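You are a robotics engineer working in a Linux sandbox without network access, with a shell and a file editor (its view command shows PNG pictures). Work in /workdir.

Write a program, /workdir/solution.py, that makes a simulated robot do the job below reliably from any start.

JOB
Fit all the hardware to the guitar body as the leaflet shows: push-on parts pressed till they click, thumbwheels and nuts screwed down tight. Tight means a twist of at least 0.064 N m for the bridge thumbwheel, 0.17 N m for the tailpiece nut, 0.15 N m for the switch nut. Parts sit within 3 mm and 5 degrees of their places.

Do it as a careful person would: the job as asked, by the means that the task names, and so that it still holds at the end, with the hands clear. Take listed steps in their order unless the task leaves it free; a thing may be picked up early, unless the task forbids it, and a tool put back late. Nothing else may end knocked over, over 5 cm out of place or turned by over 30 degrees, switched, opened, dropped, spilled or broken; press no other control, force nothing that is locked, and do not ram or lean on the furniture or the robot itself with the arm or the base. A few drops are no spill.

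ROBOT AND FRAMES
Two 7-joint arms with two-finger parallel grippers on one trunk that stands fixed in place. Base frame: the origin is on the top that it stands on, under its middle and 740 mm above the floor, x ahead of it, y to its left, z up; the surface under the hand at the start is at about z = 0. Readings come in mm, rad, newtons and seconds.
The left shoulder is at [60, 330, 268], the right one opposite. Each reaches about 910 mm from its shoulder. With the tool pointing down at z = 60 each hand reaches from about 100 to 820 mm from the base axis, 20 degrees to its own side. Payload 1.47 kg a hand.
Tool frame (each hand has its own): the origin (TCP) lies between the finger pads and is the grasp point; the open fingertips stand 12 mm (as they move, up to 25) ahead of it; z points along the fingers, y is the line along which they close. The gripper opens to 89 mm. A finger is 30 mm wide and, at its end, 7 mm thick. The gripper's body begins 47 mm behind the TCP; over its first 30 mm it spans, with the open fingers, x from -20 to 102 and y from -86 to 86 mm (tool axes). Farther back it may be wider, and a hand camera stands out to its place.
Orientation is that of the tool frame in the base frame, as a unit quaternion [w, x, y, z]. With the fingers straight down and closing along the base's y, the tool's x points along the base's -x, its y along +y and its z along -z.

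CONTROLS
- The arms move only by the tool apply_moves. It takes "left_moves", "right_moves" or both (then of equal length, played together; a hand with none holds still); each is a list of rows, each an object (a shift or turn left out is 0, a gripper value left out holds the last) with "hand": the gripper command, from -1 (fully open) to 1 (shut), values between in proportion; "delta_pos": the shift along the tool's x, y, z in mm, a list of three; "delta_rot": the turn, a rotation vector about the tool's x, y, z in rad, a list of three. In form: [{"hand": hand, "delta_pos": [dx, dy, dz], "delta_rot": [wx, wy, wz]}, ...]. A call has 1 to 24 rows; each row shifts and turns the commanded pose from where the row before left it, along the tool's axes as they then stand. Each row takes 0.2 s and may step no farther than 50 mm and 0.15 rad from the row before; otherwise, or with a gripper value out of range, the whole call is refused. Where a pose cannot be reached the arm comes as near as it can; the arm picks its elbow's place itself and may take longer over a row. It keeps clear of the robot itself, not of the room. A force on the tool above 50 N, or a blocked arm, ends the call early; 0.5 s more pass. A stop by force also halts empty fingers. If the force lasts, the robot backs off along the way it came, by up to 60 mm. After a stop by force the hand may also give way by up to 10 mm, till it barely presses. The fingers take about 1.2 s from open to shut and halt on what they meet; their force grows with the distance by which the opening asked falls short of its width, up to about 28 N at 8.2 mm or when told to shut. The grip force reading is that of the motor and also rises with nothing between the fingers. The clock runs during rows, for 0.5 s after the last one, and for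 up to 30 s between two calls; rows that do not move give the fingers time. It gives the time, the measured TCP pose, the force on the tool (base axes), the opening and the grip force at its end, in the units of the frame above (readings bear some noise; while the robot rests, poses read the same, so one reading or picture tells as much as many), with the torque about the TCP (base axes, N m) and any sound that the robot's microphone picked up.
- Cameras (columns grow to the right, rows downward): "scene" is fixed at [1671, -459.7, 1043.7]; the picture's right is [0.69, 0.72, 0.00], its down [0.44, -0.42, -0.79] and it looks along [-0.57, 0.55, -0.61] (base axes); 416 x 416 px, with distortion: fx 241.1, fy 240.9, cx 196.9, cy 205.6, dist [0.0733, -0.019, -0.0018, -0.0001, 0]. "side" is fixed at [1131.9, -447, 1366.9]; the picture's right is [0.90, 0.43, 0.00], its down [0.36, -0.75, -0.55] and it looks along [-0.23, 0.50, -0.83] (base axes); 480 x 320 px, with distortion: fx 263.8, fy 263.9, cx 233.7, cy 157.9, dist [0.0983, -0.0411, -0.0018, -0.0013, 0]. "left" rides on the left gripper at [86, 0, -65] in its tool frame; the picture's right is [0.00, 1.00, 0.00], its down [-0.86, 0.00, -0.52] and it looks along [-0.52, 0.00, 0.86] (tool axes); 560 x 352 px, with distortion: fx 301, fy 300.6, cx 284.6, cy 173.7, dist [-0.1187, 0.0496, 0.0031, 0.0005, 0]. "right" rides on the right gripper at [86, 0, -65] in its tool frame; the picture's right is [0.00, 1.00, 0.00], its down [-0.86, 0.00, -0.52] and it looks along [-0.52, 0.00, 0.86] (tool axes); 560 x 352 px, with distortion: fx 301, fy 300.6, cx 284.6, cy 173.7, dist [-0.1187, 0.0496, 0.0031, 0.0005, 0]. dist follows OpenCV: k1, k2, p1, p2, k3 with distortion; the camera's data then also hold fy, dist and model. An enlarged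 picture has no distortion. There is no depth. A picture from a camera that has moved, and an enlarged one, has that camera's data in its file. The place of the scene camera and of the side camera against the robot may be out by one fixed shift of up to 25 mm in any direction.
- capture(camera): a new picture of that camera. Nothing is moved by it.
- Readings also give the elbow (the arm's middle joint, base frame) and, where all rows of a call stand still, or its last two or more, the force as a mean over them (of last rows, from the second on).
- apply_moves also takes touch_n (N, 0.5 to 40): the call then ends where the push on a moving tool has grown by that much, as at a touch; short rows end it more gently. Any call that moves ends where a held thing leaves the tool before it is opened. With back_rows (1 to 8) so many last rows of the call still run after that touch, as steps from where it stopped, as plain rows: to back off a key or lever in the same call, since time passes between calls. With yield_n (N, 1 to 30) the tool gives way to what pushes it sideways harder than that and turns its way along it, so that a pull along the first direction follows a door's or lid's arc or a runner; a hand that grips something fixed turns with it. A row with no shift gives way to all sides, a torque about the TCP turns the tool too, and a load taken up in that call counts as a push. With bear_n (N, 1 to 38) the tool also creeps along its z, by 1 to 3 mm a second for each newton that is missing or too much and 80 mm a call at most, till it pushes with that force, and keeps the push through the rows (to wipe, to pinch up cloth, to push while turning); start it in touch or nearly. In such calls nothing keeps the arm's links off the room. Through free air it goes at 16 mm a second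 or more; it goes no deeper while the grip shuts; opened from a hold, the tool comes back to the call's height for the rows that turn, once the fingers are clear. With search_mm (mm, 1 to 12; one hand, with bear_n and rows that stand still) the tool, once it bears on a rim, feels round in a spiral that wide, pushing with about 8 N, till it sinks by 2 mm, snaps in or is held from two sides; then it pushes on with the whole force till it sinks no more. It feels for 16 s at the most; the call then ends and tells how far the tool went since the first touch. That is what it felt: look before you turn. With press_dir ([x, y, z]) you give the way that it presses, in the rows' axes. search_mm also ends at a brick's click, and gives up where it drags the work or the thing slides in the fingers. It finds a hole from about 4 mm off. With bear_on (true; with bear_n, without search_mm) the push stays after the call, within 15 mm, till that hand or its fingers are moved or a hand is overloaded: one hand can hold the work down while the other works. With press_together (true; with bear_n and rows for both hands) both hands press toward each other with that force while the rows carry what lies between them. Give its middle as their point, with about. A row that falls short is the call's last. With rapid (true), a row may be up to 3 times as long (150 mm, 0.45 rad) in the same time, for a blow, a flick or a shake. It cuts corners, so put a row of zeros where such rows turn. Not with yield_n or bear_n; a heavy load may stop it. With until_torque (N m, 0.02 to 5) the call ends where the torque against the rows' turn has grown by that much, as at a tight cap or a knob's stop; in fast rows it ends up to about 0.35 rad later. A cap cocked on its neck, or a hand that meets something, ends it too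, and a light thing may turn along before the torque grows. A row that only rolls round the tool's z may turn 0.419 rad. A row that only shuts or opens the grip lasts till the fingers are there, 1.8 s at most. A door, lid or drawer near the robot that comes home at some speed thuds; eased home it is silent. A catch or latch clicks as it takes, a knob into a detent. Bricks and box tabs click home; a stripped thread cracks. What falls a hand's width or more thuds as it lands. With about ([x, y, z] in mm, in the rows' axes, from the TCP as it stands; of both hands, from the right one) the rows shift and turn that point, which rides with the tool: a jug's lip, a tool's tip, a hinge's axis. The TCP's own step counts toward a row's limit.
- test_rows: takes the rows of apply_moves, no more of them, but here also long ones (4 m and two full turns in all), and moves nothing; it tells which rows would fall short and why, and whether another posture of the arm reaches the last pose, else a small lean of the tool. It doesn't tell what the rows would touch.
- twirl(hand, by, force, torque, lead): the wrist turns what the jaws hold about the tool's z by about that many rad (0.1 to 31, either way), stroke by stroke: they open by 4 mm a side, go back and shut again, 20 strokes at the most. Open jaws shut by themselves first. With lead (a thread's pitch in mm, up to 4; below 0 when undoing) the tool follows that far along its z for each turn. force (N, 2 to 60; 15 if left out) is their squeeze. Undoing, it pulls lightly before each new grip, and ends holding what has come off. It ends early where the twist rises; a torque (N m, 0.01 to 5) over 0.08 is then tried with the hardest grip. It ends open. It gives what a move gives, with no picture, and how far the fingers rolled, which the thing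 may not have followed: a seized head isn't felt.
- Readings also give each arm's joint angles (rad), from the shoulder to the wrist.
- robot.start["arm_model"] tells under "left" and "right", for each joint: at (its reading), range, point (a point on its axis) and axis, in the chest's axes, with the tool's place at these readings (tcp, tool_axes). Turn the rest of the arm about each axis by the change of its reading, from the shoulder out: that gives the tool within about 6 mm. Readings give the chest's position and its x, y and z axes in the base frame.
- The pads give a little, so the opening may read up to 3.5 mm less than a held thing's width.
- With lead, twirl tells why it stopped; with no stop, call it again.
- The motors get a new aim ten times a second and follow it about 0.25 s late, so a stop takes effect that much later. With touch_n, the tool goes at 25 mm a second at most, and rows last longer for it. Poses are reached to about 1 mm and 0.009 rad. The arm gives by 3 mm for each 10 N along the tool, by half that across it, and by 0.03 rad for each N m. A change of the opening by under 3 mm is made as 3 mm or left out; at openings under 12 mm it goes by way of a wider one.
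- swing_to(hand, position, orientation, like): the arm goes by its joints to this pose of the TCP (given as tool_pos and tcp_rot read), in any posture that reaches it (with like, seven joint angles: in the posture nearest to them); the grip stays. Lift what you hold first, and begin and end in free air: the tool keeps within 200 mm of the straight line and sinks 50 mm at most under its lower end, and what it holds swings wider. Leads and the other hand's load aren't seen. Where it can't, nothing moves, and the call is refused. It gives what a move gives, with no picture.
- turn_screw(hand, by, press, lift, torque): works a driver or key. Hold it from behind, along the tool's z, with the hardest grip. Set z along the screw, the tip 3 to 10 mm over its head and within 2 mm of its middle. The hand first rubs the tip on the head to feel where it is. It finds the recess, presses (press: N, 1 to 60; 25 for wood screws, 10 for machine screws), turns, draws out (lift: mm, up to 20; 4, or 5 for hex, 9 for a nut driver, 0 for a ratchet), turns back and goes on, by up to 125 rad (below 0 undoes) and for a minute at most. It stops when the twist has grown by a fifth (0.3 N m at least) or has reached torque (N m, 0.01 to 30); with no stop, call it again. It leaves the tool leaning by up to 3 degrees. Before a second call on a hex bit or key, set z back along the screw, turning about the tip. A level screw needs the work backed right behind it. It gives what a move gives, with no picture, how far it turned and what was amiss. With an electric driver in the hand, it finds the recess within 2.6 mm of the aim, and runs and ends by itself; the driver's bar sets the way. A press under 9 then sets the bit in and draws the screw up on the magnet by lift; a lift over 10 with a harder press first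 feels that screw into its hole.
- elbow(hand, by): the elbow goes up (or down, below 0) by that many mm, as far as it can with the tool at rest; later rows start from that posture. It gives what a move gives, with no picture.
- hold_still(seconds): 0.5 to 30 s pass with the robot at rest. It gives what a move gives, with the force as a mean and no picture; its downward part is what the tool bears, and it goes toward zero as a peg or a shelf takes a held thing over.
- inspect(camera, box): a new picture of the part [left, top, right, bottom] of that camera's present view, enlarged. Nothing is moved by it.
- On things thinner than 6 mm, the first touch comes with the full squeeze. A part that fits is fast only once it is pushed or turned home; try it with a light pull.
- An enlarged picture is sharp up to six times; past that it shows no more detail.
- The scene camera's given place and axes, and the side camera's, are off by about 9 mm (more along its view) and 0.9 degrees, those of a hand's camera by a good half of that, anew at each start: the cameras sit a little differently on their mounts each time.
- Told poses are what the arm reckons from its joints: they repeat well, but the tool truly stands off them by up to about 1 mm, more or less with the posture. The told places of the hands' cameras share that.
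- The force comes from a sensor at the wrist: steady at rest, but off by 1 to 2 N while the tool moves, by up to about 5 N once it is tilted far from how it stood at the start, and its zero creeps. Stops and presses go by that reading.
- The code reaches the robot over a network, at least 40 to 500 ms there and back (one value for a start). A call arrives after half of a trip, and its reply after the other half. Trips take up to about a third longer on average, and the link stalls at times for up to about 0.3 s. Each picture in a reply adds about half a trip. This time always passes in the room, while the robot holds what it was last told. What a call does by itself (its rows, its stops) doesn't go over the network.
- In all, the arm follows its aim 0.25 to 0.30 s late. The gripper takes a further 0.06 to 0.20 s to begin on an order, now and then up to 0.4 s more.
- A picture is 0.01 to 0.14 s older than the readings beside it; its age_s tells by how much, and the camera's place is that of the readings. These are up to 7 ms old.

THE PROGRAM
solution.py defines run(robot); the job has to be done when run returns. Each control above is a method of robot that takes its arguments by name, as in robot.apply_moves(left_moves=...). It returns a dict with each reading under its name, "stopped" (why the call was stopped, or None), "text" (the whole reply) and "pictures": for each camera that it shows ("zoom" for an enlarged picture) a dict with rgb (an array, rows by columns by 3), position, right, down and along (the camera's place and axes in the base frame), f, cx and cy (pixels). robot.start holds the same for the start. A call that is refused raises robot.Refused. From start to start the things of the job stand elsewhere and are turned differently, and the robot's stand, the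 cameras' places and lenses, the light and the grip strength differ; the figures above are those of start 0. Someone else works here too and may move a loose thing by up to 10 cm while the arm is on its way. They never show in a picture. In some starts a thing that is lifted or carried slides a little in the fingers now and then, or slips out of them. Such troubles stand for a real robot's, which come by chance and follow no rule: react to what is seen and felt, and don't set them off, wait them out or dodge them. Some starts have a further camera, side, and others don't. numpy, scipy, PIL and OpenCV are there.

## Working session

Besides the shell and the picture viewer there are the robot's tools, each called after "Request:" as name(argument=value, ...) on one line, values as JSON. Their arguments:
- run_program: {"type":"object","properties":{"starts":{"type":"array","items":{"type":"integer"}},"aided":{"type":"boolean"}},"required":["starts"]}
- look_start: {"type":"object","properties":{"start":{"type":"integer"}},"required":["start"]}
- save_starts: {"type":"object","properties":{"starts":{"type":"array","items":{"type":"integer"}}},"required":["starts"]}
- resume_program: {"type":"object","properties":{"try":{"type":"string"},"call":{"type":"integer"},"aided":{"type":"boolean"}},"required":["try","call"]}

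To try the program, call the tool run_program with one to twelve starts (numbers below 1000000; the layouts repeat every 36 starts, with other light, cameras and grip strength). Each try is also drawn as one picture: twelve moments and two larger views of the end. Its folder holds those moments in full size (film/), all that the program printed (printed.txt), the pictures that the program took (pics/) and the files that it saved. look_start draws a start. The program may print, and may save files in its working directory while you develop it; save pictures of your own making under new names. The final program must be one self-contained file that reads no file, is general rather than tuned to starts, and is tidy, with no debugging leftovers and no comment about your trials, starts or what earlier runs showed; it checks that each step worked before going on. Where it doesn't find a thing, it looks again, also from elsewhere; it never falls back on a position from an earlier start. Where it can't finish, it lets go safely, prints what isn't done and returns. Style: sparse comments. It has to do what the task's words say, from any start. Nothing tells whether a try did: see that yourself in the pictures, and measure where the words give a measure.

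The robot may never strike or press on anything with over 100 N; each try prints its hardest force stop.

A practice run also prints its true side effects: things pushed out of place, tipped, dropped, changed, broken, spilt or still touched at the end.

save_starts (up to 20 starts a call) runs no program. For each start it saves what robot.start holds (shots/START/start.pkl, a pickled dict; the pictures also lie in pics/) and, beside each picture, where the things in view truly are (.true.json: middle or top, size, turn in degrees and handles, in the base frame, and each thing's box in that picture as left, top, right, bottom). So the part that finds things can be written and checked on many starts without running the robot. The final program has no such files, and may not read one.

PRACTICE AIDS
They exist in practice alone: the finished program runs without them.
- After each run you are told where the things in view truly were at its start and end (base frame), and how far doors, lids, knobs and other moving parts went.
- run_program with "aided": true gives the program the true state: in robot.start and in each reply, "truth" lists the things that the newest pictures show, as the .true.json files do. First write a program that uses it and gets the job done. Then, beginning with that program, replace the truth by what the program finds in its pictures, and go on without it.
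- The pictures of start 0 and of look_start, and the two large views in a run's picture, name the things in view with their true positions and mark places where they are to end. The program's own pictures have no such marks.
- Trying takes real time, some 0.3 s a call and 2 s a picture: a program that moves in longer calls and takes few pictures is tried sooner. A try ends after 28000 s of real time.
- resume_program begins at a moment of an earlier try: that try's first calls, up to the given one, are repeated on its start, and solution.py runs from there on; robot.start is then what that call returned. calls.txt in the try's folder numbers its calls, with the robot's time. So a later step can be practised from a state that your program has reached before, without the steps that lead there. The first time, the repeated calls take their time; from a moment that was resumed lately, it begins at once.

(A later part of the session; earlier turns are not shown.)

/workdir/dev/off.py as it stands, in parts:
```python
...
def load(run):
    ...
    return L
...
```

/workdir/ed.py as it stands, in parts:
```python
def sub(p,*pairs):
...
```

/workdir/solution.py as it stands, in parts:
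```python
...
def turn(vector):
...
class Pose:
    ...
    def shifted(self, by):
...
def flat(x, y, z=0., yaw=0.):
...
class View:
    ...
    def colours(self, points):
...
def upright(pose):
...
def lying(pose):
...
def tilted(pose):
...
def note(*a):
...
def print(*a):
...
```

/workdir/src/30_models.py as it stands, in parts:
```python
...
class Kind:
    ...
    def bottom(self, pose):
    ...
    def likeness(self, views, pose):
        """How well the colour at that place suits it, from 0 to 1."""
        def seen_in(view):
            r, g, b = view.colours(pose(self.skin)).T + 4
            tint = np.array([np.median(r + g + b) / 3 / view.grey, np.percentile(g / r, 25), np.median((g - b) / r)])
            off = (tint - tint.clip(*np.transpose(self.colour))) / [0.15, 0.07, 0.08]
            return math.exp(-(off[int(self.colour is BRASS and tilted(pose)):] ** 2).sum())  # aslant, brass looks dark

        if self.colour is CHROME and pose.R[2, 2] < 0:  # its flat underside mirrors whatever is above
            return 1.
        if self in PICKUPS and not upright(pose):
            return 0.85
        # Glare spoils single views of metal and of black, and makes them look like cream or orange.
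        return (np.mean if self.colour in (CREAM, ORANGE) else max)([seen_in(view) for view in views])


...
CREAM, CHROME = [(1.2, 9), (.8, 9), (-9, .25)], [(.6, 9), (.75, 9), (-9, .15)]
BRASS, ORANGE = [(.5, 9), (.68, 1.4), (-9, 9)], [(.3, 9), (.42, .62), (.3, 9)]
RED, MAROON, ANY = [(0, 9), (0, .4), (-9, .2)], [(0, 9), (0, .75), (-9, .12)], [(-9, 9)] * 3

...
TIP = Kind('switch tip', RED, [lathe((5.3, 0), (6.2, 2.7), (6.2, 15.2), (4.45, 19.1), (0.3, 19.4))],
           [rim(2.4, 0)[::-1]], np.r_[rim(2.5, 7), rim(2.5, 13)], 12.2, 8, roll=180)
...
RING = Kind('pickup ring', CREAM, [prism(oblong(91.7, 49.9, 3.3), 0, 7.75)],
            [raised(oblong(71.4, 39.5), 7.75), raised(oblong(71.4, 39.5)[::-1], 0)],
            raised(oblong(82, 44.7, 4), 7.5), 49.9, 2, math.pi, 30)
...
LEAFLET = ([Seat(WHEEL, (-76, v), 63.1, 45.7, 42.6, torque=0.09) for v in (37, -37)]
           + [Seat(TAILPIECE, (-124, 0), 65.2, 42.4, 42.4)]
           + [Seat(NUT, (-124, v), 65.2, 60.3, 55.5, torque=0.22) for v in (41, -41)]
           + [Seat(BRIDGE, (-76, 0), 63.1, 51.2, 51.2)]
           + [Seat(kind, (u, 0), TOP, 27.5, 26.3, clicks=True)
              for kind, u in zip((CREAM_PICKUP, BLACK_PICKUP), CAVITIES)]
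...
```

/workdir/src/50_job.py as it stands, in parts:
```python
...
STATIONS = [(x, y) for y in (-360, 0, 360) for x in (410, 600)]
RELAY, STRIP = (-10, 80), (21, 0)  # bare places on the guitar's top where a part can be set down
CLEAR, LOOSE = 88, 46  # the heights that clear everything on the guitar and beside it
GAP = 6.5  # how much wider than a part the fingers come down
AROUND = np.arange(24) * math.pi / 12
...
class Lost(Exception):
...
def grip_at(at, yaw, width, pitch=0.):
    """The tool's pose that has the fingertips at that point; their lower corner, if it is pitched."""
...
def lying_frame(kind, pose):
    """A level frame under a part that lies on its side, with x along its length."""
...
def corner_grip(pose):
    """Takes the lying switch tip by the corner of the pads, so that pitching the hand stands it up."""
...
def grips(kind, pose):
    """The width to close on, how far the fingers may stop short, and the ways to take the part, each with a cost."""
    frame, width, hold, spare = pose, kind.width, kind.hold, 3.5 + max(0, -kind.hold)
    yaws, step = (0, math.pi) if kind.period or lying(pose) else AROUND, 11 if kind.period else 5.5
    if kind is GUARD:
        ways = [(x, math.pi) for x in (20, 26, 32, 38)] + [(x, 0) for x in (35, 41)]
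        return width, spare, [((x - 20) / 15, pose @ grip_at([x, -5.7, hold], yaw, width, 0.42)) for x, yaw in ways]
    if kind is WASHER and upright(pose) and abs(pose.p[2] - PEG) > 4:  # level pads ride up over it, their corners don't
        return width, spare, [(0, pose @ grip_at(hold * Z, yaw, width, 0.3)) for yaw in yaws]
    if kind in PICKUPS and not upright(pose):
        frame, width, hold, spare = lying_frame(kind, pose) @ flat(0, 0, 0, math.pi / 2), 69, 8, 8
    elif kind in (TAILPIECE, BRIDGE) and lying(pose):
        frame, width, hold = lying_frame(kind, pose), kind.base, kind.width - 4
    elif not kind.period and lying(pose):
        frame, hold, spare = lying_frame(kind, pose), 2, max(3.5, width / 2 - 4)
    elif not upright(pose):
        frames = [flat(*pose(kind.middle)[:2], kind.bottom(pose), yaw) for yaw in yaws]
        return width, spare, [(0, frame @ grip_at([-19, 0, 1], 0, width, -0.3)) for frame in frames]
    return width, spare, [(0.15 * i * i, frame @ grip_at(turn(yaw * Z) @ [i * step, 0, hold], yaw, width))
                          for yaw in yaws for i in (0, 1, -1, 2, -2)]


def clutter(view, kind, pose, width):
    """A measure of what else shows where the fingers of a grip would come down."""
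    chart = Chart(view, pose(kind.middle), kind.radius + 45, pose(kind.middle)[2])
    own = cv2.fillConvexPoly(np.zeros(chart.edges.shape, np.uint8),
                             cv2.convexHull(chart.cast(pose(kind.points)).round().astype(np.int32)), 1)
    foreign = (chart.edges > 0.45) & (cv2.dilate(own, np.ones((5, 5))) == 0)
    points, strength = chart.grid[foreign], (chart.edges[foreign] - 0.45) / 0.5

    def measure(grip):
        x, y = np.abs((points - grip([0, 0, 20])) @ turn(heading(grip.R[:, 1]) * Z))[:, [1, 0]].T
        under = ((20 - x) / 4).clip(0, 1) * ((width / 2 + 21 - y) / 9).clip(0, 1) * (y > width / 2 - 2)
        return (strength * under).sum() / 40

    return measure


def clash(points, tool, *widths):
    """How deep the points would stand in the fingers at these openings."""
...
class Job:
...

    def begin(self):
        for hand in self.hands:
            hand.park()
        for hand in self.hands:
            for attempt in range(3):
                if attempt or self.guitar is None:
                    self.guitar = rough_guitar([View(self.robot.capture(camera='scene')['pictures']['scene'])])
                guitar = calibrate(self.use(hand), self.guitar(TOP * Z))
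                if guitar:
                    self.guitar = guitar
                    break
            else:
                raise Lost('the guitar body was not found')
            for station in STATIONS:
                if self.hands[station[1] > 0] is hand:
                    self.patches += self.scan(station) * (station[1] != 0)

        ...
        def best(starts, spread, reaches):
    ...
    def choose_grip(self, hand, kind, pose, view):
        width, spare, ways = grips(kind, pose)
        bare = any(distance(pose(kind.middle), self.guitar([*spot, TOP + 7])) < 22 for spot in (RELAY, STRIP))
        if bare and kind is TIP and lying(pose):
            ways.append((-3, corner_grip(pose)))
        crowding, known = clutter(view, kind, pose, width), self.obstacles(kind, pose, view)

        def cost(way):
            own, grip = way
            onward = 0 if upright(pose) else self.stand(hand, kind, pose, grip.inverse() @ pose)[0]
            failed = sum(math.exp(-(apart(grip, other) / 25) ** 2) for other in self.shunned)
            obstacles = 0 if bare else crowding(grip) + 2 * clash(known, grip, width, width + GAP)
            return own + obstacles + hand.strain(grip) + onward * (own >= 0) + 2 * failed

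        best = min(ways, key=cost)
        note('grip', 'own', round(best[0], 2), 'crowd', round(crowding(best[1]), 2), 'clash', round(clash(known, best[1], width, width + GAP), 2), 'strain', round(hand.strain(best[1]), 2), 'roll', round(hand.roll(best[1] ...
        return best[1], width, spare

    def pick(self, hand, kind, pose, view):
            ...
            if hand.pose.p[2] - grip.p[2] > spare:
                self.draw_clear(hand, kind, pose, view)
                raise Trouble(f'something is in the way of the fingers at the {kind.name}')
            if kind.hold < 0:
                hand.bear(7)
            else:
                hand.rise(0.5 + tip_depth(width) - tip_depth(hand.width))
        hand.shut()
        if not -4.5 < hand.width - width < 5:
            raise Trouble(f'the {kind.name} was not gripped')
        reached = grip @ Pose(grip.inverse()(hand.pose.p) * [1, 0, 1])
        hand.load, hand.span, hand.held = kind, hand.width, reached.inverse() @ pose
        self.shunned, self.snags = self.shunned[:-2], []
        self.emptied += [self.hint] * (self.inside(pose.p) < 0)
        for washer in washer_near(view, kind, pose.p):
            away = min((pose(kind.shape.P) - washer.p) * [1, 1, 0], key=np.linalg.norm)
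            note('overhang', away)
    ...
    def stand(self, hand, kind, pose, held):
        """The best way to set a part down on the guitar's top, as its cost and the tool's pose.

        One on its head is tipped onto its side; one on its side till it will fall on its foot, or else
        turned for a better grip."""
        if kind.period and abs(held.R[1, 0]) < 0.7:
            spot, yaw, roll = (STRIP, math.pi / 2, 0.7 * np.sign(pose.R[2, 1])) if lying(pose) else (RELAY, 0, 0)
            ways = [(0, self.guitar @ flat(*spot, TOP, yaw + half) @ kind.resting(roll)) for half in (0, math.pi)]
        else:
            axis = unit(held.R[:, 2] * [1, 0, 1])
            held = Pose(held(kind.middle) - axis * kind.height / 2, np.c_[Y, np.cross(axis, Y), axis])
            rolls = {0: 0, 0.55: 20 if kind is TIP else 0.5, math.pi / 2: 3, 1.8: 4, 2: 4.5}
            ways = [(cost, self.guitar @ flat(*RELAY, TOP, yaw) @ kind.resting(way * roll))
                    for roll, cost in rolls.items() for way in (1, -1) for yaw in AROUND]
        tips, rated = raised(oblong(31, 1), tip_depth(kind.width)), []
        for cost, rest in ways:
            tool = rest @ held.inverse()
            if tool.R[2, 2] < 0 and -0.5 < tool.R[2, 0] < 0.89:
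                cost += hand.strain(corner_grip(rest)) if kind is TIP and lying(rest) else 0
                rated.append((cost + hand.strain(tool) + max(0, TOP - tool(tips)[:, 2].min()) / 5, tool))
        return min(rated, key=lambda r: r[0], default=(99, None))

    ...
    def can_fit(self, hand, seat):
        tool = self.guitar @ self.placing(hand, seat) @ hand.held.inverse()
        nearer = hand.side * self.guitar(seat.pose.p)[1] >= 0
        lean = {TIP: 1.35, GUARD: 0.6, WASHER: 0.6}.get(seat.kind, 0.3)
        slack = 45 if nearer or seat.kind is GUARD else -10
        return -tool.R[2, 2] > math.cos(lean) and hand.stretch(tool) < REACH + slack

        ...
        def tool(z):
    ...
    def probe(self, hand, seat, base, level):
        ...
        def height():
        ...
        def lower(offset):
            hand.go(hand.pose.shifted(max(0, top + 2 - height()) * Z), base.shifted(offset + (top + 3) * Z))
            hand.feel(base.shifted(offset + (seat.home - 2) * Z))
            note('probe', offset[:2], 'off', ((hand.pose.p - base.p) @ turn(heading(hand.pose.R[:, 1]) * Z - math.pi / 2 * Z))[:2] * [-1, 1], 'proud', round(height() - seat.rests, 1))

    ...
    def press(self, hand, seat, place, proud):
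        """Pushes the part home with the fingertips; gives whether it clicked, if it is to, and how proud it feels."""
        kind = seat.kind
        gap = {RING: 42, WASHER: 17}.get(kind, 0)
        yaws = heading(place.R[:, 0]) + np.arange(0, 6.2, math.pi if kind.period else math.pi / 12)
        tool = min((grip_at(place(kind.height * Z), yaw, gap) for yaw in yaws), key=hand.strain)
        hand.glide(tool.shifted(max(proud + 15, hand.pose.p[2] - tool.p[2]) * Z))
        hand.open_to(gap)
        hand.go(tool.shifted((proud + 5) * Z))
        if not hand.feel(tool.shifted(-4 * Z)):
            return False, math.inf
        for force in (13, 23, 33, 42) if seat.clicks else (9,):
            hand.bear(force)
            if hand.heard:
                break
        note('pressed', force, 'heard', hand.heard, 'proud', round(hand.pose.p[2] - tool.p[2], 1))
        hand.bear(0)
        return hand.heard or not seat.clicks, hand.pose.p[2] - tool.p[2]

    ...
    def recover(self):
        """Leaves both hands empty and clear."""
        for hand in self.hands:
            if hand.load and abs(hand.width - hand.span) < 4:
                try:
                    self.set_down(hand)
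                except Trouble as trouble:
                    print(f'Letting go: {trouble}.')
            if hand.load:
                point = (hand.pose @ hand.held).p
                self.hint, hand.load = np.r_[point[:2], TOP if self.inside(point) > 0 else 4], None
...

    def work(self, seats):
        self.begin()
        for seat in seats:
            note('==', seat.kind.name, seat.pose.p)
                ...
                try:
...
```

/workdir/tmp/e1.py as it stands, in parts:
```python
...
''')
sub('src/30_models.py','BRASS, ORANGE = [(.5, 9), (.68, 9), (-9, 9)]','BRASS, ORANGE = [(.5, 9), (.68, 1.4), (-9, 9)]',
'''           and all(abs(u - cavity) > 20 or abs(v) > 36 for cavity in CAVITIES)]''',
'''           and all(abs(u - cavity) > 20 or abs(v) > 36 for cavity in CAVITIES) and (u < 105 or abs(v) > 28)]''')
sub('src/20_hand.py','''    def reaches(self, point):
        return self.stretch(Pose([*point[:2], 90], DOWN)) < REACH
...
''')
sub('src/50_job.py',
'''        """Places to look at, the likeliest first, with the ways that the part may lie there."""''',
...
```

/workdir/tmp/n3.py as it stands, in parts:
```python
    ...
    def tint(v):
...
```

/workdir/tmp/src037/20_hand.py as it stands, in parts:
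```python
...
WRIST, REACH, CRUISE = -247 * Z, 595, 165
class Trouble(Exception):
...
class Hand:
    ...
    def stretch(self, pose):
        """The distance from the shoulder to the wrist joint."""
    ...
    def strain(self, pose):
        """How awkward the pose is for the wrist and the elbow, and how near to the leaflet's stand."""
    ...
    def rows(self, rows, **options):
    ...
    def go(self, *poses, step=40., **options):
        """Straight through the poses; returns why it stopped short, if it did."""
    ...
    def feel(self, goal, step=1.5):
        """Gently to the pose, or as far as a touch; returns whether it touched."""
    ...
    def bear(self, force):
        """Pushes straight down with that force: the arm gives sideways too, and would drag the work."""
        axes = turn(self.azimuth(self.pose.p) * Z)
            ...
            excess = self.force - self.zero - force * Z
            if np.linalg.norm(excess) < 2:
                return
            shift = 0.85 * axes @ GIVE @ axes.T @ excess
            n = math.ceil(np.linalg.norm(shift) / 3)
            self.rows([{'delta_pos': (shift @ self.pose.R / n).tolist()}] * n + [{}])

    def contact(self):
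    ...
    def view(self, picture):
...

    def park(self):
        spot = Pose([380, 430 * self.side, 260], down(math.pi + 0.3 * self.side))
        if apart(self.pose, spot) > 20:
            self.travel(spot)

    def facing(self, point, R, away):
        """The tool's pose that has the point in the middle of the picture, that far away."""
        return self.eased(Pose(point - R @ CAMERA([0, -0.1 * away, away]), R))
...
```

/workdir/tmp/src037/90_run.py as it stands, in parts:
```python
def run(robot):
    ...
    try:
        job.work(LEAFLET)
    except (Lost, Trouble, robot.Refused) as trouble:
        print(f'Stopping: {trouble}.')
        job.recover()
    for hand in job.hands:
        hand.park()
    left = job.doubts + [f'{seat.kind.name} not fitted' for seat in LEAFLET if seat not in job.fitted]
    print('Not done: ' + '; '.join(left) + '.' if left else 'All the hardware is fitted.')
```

```bash
cd /workdir; export OMP_NUM_THREADS=1; python3 - <<'E'
from ed import sub
sub('src/30_models.py', """            r, g, b = view.colours(pose(self.skin)).T + 4""", """            r, g, b = view.colours(pose(skin)).T + 4""",
"""            off = (tint - tint.clip(*np.transpose(self.colour))) / [0.15, 0.07, 0.08]
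            return math.exp(-(off[int(self.colour is BRASS and tilted(pose)):] ** 2).sum())  # aslant, brass looks dark

        if self.colour is CHROME and pose.R[2, 2] < 0:  # its flat underside mirrors whatever is above
            return 1.
        if self in PICKUPS and not upright(pose):
            return 0.85
""", """            return math.exp(-(((tint - tint.clip(*np.transpose(colour))) / [0.15, 0.07, 0.08]) ** 2).sum())

        skin, colour, least = self.skin, self.colour, 0.
        if colour is CHROME and pose.R[2, 2] < 0:  # its flat underside mirrors whatever is above
            least = 1.
        elif colour is BRASS and tilted(pose):
            colour = DULL_BRASS
        elif self in PICKUPS and not upright(pose):
            skin, colour, least = skin * [1, 1, 0], BASE_PLATE, 0.85 if lying(pose) else 0.6
""",
"""        return (np.mean if self.colour in (CREAM, ORANGE) else max)([seen_in(view) for view in views])""",
"""        return max(least, (np.mean if colour in (CREAM, ORANGE) else max)([seen_in(view) for view in views]))""",
"""RED, MAROON, ANY""", """DULL_BRASS, BASE_PLATE = [(.1, 9)] + BRASS[1:], [(0, 9), (.45, 1.1), (.33, 9)]
RED, MAROON, ANY""")

sub('src/20_hand.py', '''        """Pushes straight down with that force: the arm gives sideways too, and would drag the work."""''',
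'''        """Pushes straight down with that force, as the arm gives sideways too; returns why it stopped, if it did."""''',
"""            if np.linalg.norm(excess) < 2:
                return
""", """            if np.linalg.norm(excess) < 2:
                break
""",
"""            self.rows([{'delta_pos': (shift @ self.pose.R / n).tolist()}] * n + [{}])
""", """            stopped = self.rows([{'delta_pos': (shift @ self.pose.R / n).tolist()}] * n + [{}])
            if stopped:
                return stopped
""")

sub('src/50_job.py', '''    """The width to close on, how far the fingers may stop short, and the ways to take the part, each with a cost."""
    frame, width, hold, spare = pose, kind.width, kind.hold, 3.5 + max(0, -kind.hold)
''', '''    """How far the fingers may stop short, and the ways to take the part: cost, the tool's pose and the width."""
    frame, width, hold, spare = pose, kind.width, kind.hold, 3.5 + max(0, -kind.hold)
''',
"""        return width, spare, [((x - 20) / 15, pose @ grip_at([x, -5.7, hold], yaw, width, 0.42)) for x, yaw in ways]
""", """        return spare, [((x - 20) / 15, pose @ grip_at([x, -5.7, hold], yaw, width, 0.42), width) for x, yaw in ways]
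""",
"""        return width, spare, [(0, pose @ grip_at(hold * Z, yaw, width, 0.3)) for yaw in yaws]
    if kind in PICKUPS and not upright(pose):
        frame, width, hold, spare = lying_frame(kind, pose) @ flat(0, 0, 0, math.pi / 2), 69, 8, 8
""", """        return spare, [(0, pose @ grip_at(hold * Z, yaw, width, 0.3), width) for yaw in yaws]
    if kind in PICKUPS and not upright(pose):
        frame, width, hold, spare = lying_frame(kind, pose) @ flat(0, 0, 0, math.pi / 2), 70, 6, 6
        if not lying(pose):
            return spare, [(0, frame @ grip_at(turn(yaw * Z) @ [-17, 0, 1], yaw, width, -0.3), width) for yaw in yaws]
""",
"""        return width, spare, [(0, frame @ grip_at([-19, 0, 1], 0, width, -0.3)) for frame in frames]
    return width, spare, [(0.15 * i * i, frame @ grip_at(turn(yaw * Z) @ [i * step, 0, hold], yaw, width))
                          for yaw in yaws for i in (0, 1, -1, 2, -2)]
""", """        return spare, [(0, frame @ grip_at([-19, 0, 1], 0, width, -0.3), width) for frame in frames]
    ways = [(0.15 * i * i, frame @ grip_at(turn(yaw * Z) @ [i * step, 0, hold], yaw, width), width)
            for yaw in yaws for i in (0, 1, -1, 2, -2)]
    if kind is RING:  # by one end, with a finger inside, to take it to where there is room
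        ways += [(4, frame @ grip_at([x, 0, hold], yaw + math.pi / 2, 10.2), 10.2) for yaw in yaws for x in (41, -41)]
    return spare, ways
""",
"def clutter(view, kind, pose, width):", "def clutter(view, kind, pose):",
"    def measure(grip):", "    def measure(grip, width):",
"""        width, spare, ways = grips(kind, pose)""", """        spare, ways = grips(kind, pose)""",
"ways.append((-3, corner_grip(pose)))", "ways.append((-3, corner_grip(pose), TIP.width))",
"clutter(view, kind, pose, width), self", "clutter(view, kind, pose), self",
"            own, grip = way\n", "            own, grip, width = way\n",
"0 if bare else crowding(grip) +", "0 if bare else crowding(grip, width) +",
"""        best = min(ways, key=cost)
        note('grip', 'own', round(best[0], 2), 'crowd', round(crowding(best[1]), 2), 'clash', round(clash(known, best[1], width, width + GAP), 2), 'strain', round(hand.strain(best[1]), 2), 'roll', round(hand.roll(best[1]), 2))
        return best[1], width, spare
""", """        own, grip, width = min(ways, key=cost)
        note('grip', 'own', round(own, 2), 'crowd', round(crowding(grip, width), 2), 'clash', round(clash(known, grip, width, width + GAP), 2), 'strain', round(hand.strain(grip), 2), 'roll', round(hand.roll(grip), 2))
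        return grip, width, spare
""",
"if not -4.5 < hand.width - width < 5:", "if not -2.6 < hand.width - width < 5:",
# stand
"""        if kind.period and abs(held.R[1, 0]) < 0.7:
            spot, yaw, roll = (STRIP, math.pi / 2, 0.7 * np.sign(pose.R[2, 1])) if lying(pose) else (RELAY, 0, 0)
""", """        if kind.period and (upright(pose) or kind not in PICKUPS):
            spot, yaw, roll = (STRIP, math.pi / 2, 0.7 * np.sign(pose.R[2, 1])) if lying(pose) else (RELAY, 0, 0)
""",
"""                    for roll, cost in rolls.items() for way in (1, -1) for yaw in AROUND]""",
"""                    for roll, cost in rolls.items() for way in (1, -1) for yaw in AROUND[::12 if kind.period else 1]]""",
"""                cost += hand.strain(corner_grip(rest)) if kind is TIP and lying(rest) else 0""",
"""                cost += hand.strain(corner_grip(rest)) if lying(rest) else 0  # the grip that will stand it up""",
"""        return -tool.R[2, 2] > math.cos(lean) and hand.stretch(tool) < REACH + slack""",
"""        across = hand.span > seat.kind.width / 2
        return across and -tool.R[2, 2] > math.cos(lean) and hand.stretch(tool) < REACH + slack""",
"""            hand.go(hand.pose.shifted(max(0, top + 2 - height()) * Z), base.shifted(offset + (top + 3) * Z))
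""", """            if hand.go(hand.pose.shifted(max(0, top + 2 - height()) * Z), base.shifted(offset + (top + 3) * Z)):
                raise Trouble(f'the {seat.kind.name} was stopped above its post')
""",
"""        hand.go(tool.shifted((proud + 5) * Z))
        if not hand.feel(tool.shifted(-4 * Z)):
            return False, math.inf
        for force in (13, 23, 33, 42) if seat.clicks else (9,):
            hand.bear(force)
            if hand.heard:
                break
""", """        if hand.feel(tool.shifted((proud + 6) * Z), 5) or not hand.feel(tool.shifted(-4 * Z)):
            return False, math.inf
        for force in (13, 23, 33, 40) if seat.clicks else (9,):
            if hand.bear(force) or hand.heard:
                break
""",
"""                except Trouble as trouble:
                    print(f'Letting go: {trouble}.')
""", """                except (Lost, Trouble) as trouble:
                    print(f'Letting go: {trouble}.')
                    hand.feel(hand.pose.shifted(-hand.load.bottom(hand.pose @ hand.held) * Z), 3)
""",
"""    def work(self, seats):
        self.begin()
""", """    def park(self):
        for hand in self.hands:
            hand.park()

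    def work(self, seats):
        self.begin()
""",
"""    def begin(self):
        for hand in self.hands:
            hand.park()
""", """    def begin(self):
        self.park()
""")
sub('src/90_run.py', """    try:
        job.work(LEAFLET)
    except (Lost, Trouble, robot.Refused) as trouble:
        print(f'Stopping: {trouble}.')
        job.recover()
    for hand in job.hands:
        hand.park()
""", """    for step in (lambda: job.work(LEAFLET), job.recover, job.park):
        try:
            step()
        except (Lost, Trouble, robot.Refused) as trouble:
            print(f'Stopping: {trouble}.')
""")
E
./mk.sh; awk 'length>120' solution.py; python3 tmp/t10.py 2>&1 | grep identify; sed -n '/def stand/,/def set_down/p' src/50_job.py
```

```text
identify thumbwheel 0.79 [0.24 0.2  0.35 0.43 0.17 0.16] [540.66 213.76   5.78] tilt 0.44
identify thumbwheel 0.86 [0.21 0.19 0.32 0.43 0.19 0.17] [551.05 263.63   9.62] tilt 0.57
identify tailpiece nut 0.64 [0.42 0.31 0.26 0.21 0.42 0.78] [522.57 304.06  16.  ] tilt 0.0
identify cream pickup 0.73 [0.16] [ 571.97 -259.31   17.02] tilt 3.03
identify black pickup 0.72 [0.19] [607.95  -7.73  53.16] tilt 3.09
identify cream pickup 0.77 [0.14] [ 594.81 -210.6    20.53] tilt 2.96
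identify cream pickup 0.68 [0.14] [ 581.   -214.86   21.2 ] tilt 2.94
identify black pickup 0.5 [0.18] [500.8   95.82  35.71] tilt 3.11
identify cream pickup 0.41 [0.2] [ 508.44 -333.14   12.6 ] tilt 3.02
identify thumbwheel 0.55 [0.33 0.28 0.27 0.18 0.36 0.28] [406.97 247.28  29.1 ] tilt 1.57
    def stand(self, hand, kind, pose, held):
        """The best way to set a part down on the guitar's top, as its cost and the tool's pose.

        One on its head is tipped onto its side; one on its side till it will fall on its foot, or else
        turned for a better grip."""
        if kind.period and (upright(pose) or kind not in PICKUPS):
            spot, yaw, roll = (STRIP, math.pi / 2, 0.7 * np.sign(pose.R[2, 1])) if lying(pose) else (RELAY, 0, 0)
            ways = [(0, self.guitar @ flat(*spot, TOP, yaw + half) @ kind.resting(roll)) for half in (0, math.pi)]
        else:
            axis = unit(held.R[:, 2] * [1, 0, 1])
            held = Pose(held(kind.middle) - axis * kind.height / 2, np.c_[Y, np.cross(axis, Y), axis])
            rolls = {0: 0, 0.55: 20 if kind is TIP else 0.5, math.pi / 2: 3, 1.8: 4, 2: 4.5}
            ways = [(cost, self.guitar @ flat(*RELAY, TOP, yaw) @ kind.resting(way * roll))
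                    for roll, cost in rolls.items() for way in (1, -1) for yaw in AROUND[::12 if kind.period else 1]]
        tips, rated = raised(oblong(31, 1), tip_depth(kind.width)), []
        for cost, rest in ways:
            tool = rest @ held.inverse()
            if tool.R[2, 2] < 0 and -0.5 < tool.R[2, 0] < 0.89:
                cost += hand.strain(corner_grip(rest)) if lying(rest) else 0  # the grip that will stand it up
                rated.append((cost + hand.strain(tool) + max(0, TOP - tool(tips)[:, 2].min()) / 5, tool))
        return min(rated, key=lambda r: r[0], default=(99, None))

    def set_down(self, hand):
```

```bash
cd /workdir; python3 - <<'E'
from ed import sub
sub('src/50_job.py', "RELAY, STRIP = (-10, 80)", "RELAY, STRIP = (-10, 84)", "ways += [(4, frame", "ways += [(3, frame")
E
cat >> dev/drop.py <<'E'
_run5 = run
def run(robot):
    _run5(robot)
    raise SystemError('drop harness: not a solution')
E
./mk.sh ''; rm -rf tmp/src038; cp -r src tmp/src038
```

```text
(no output)
```

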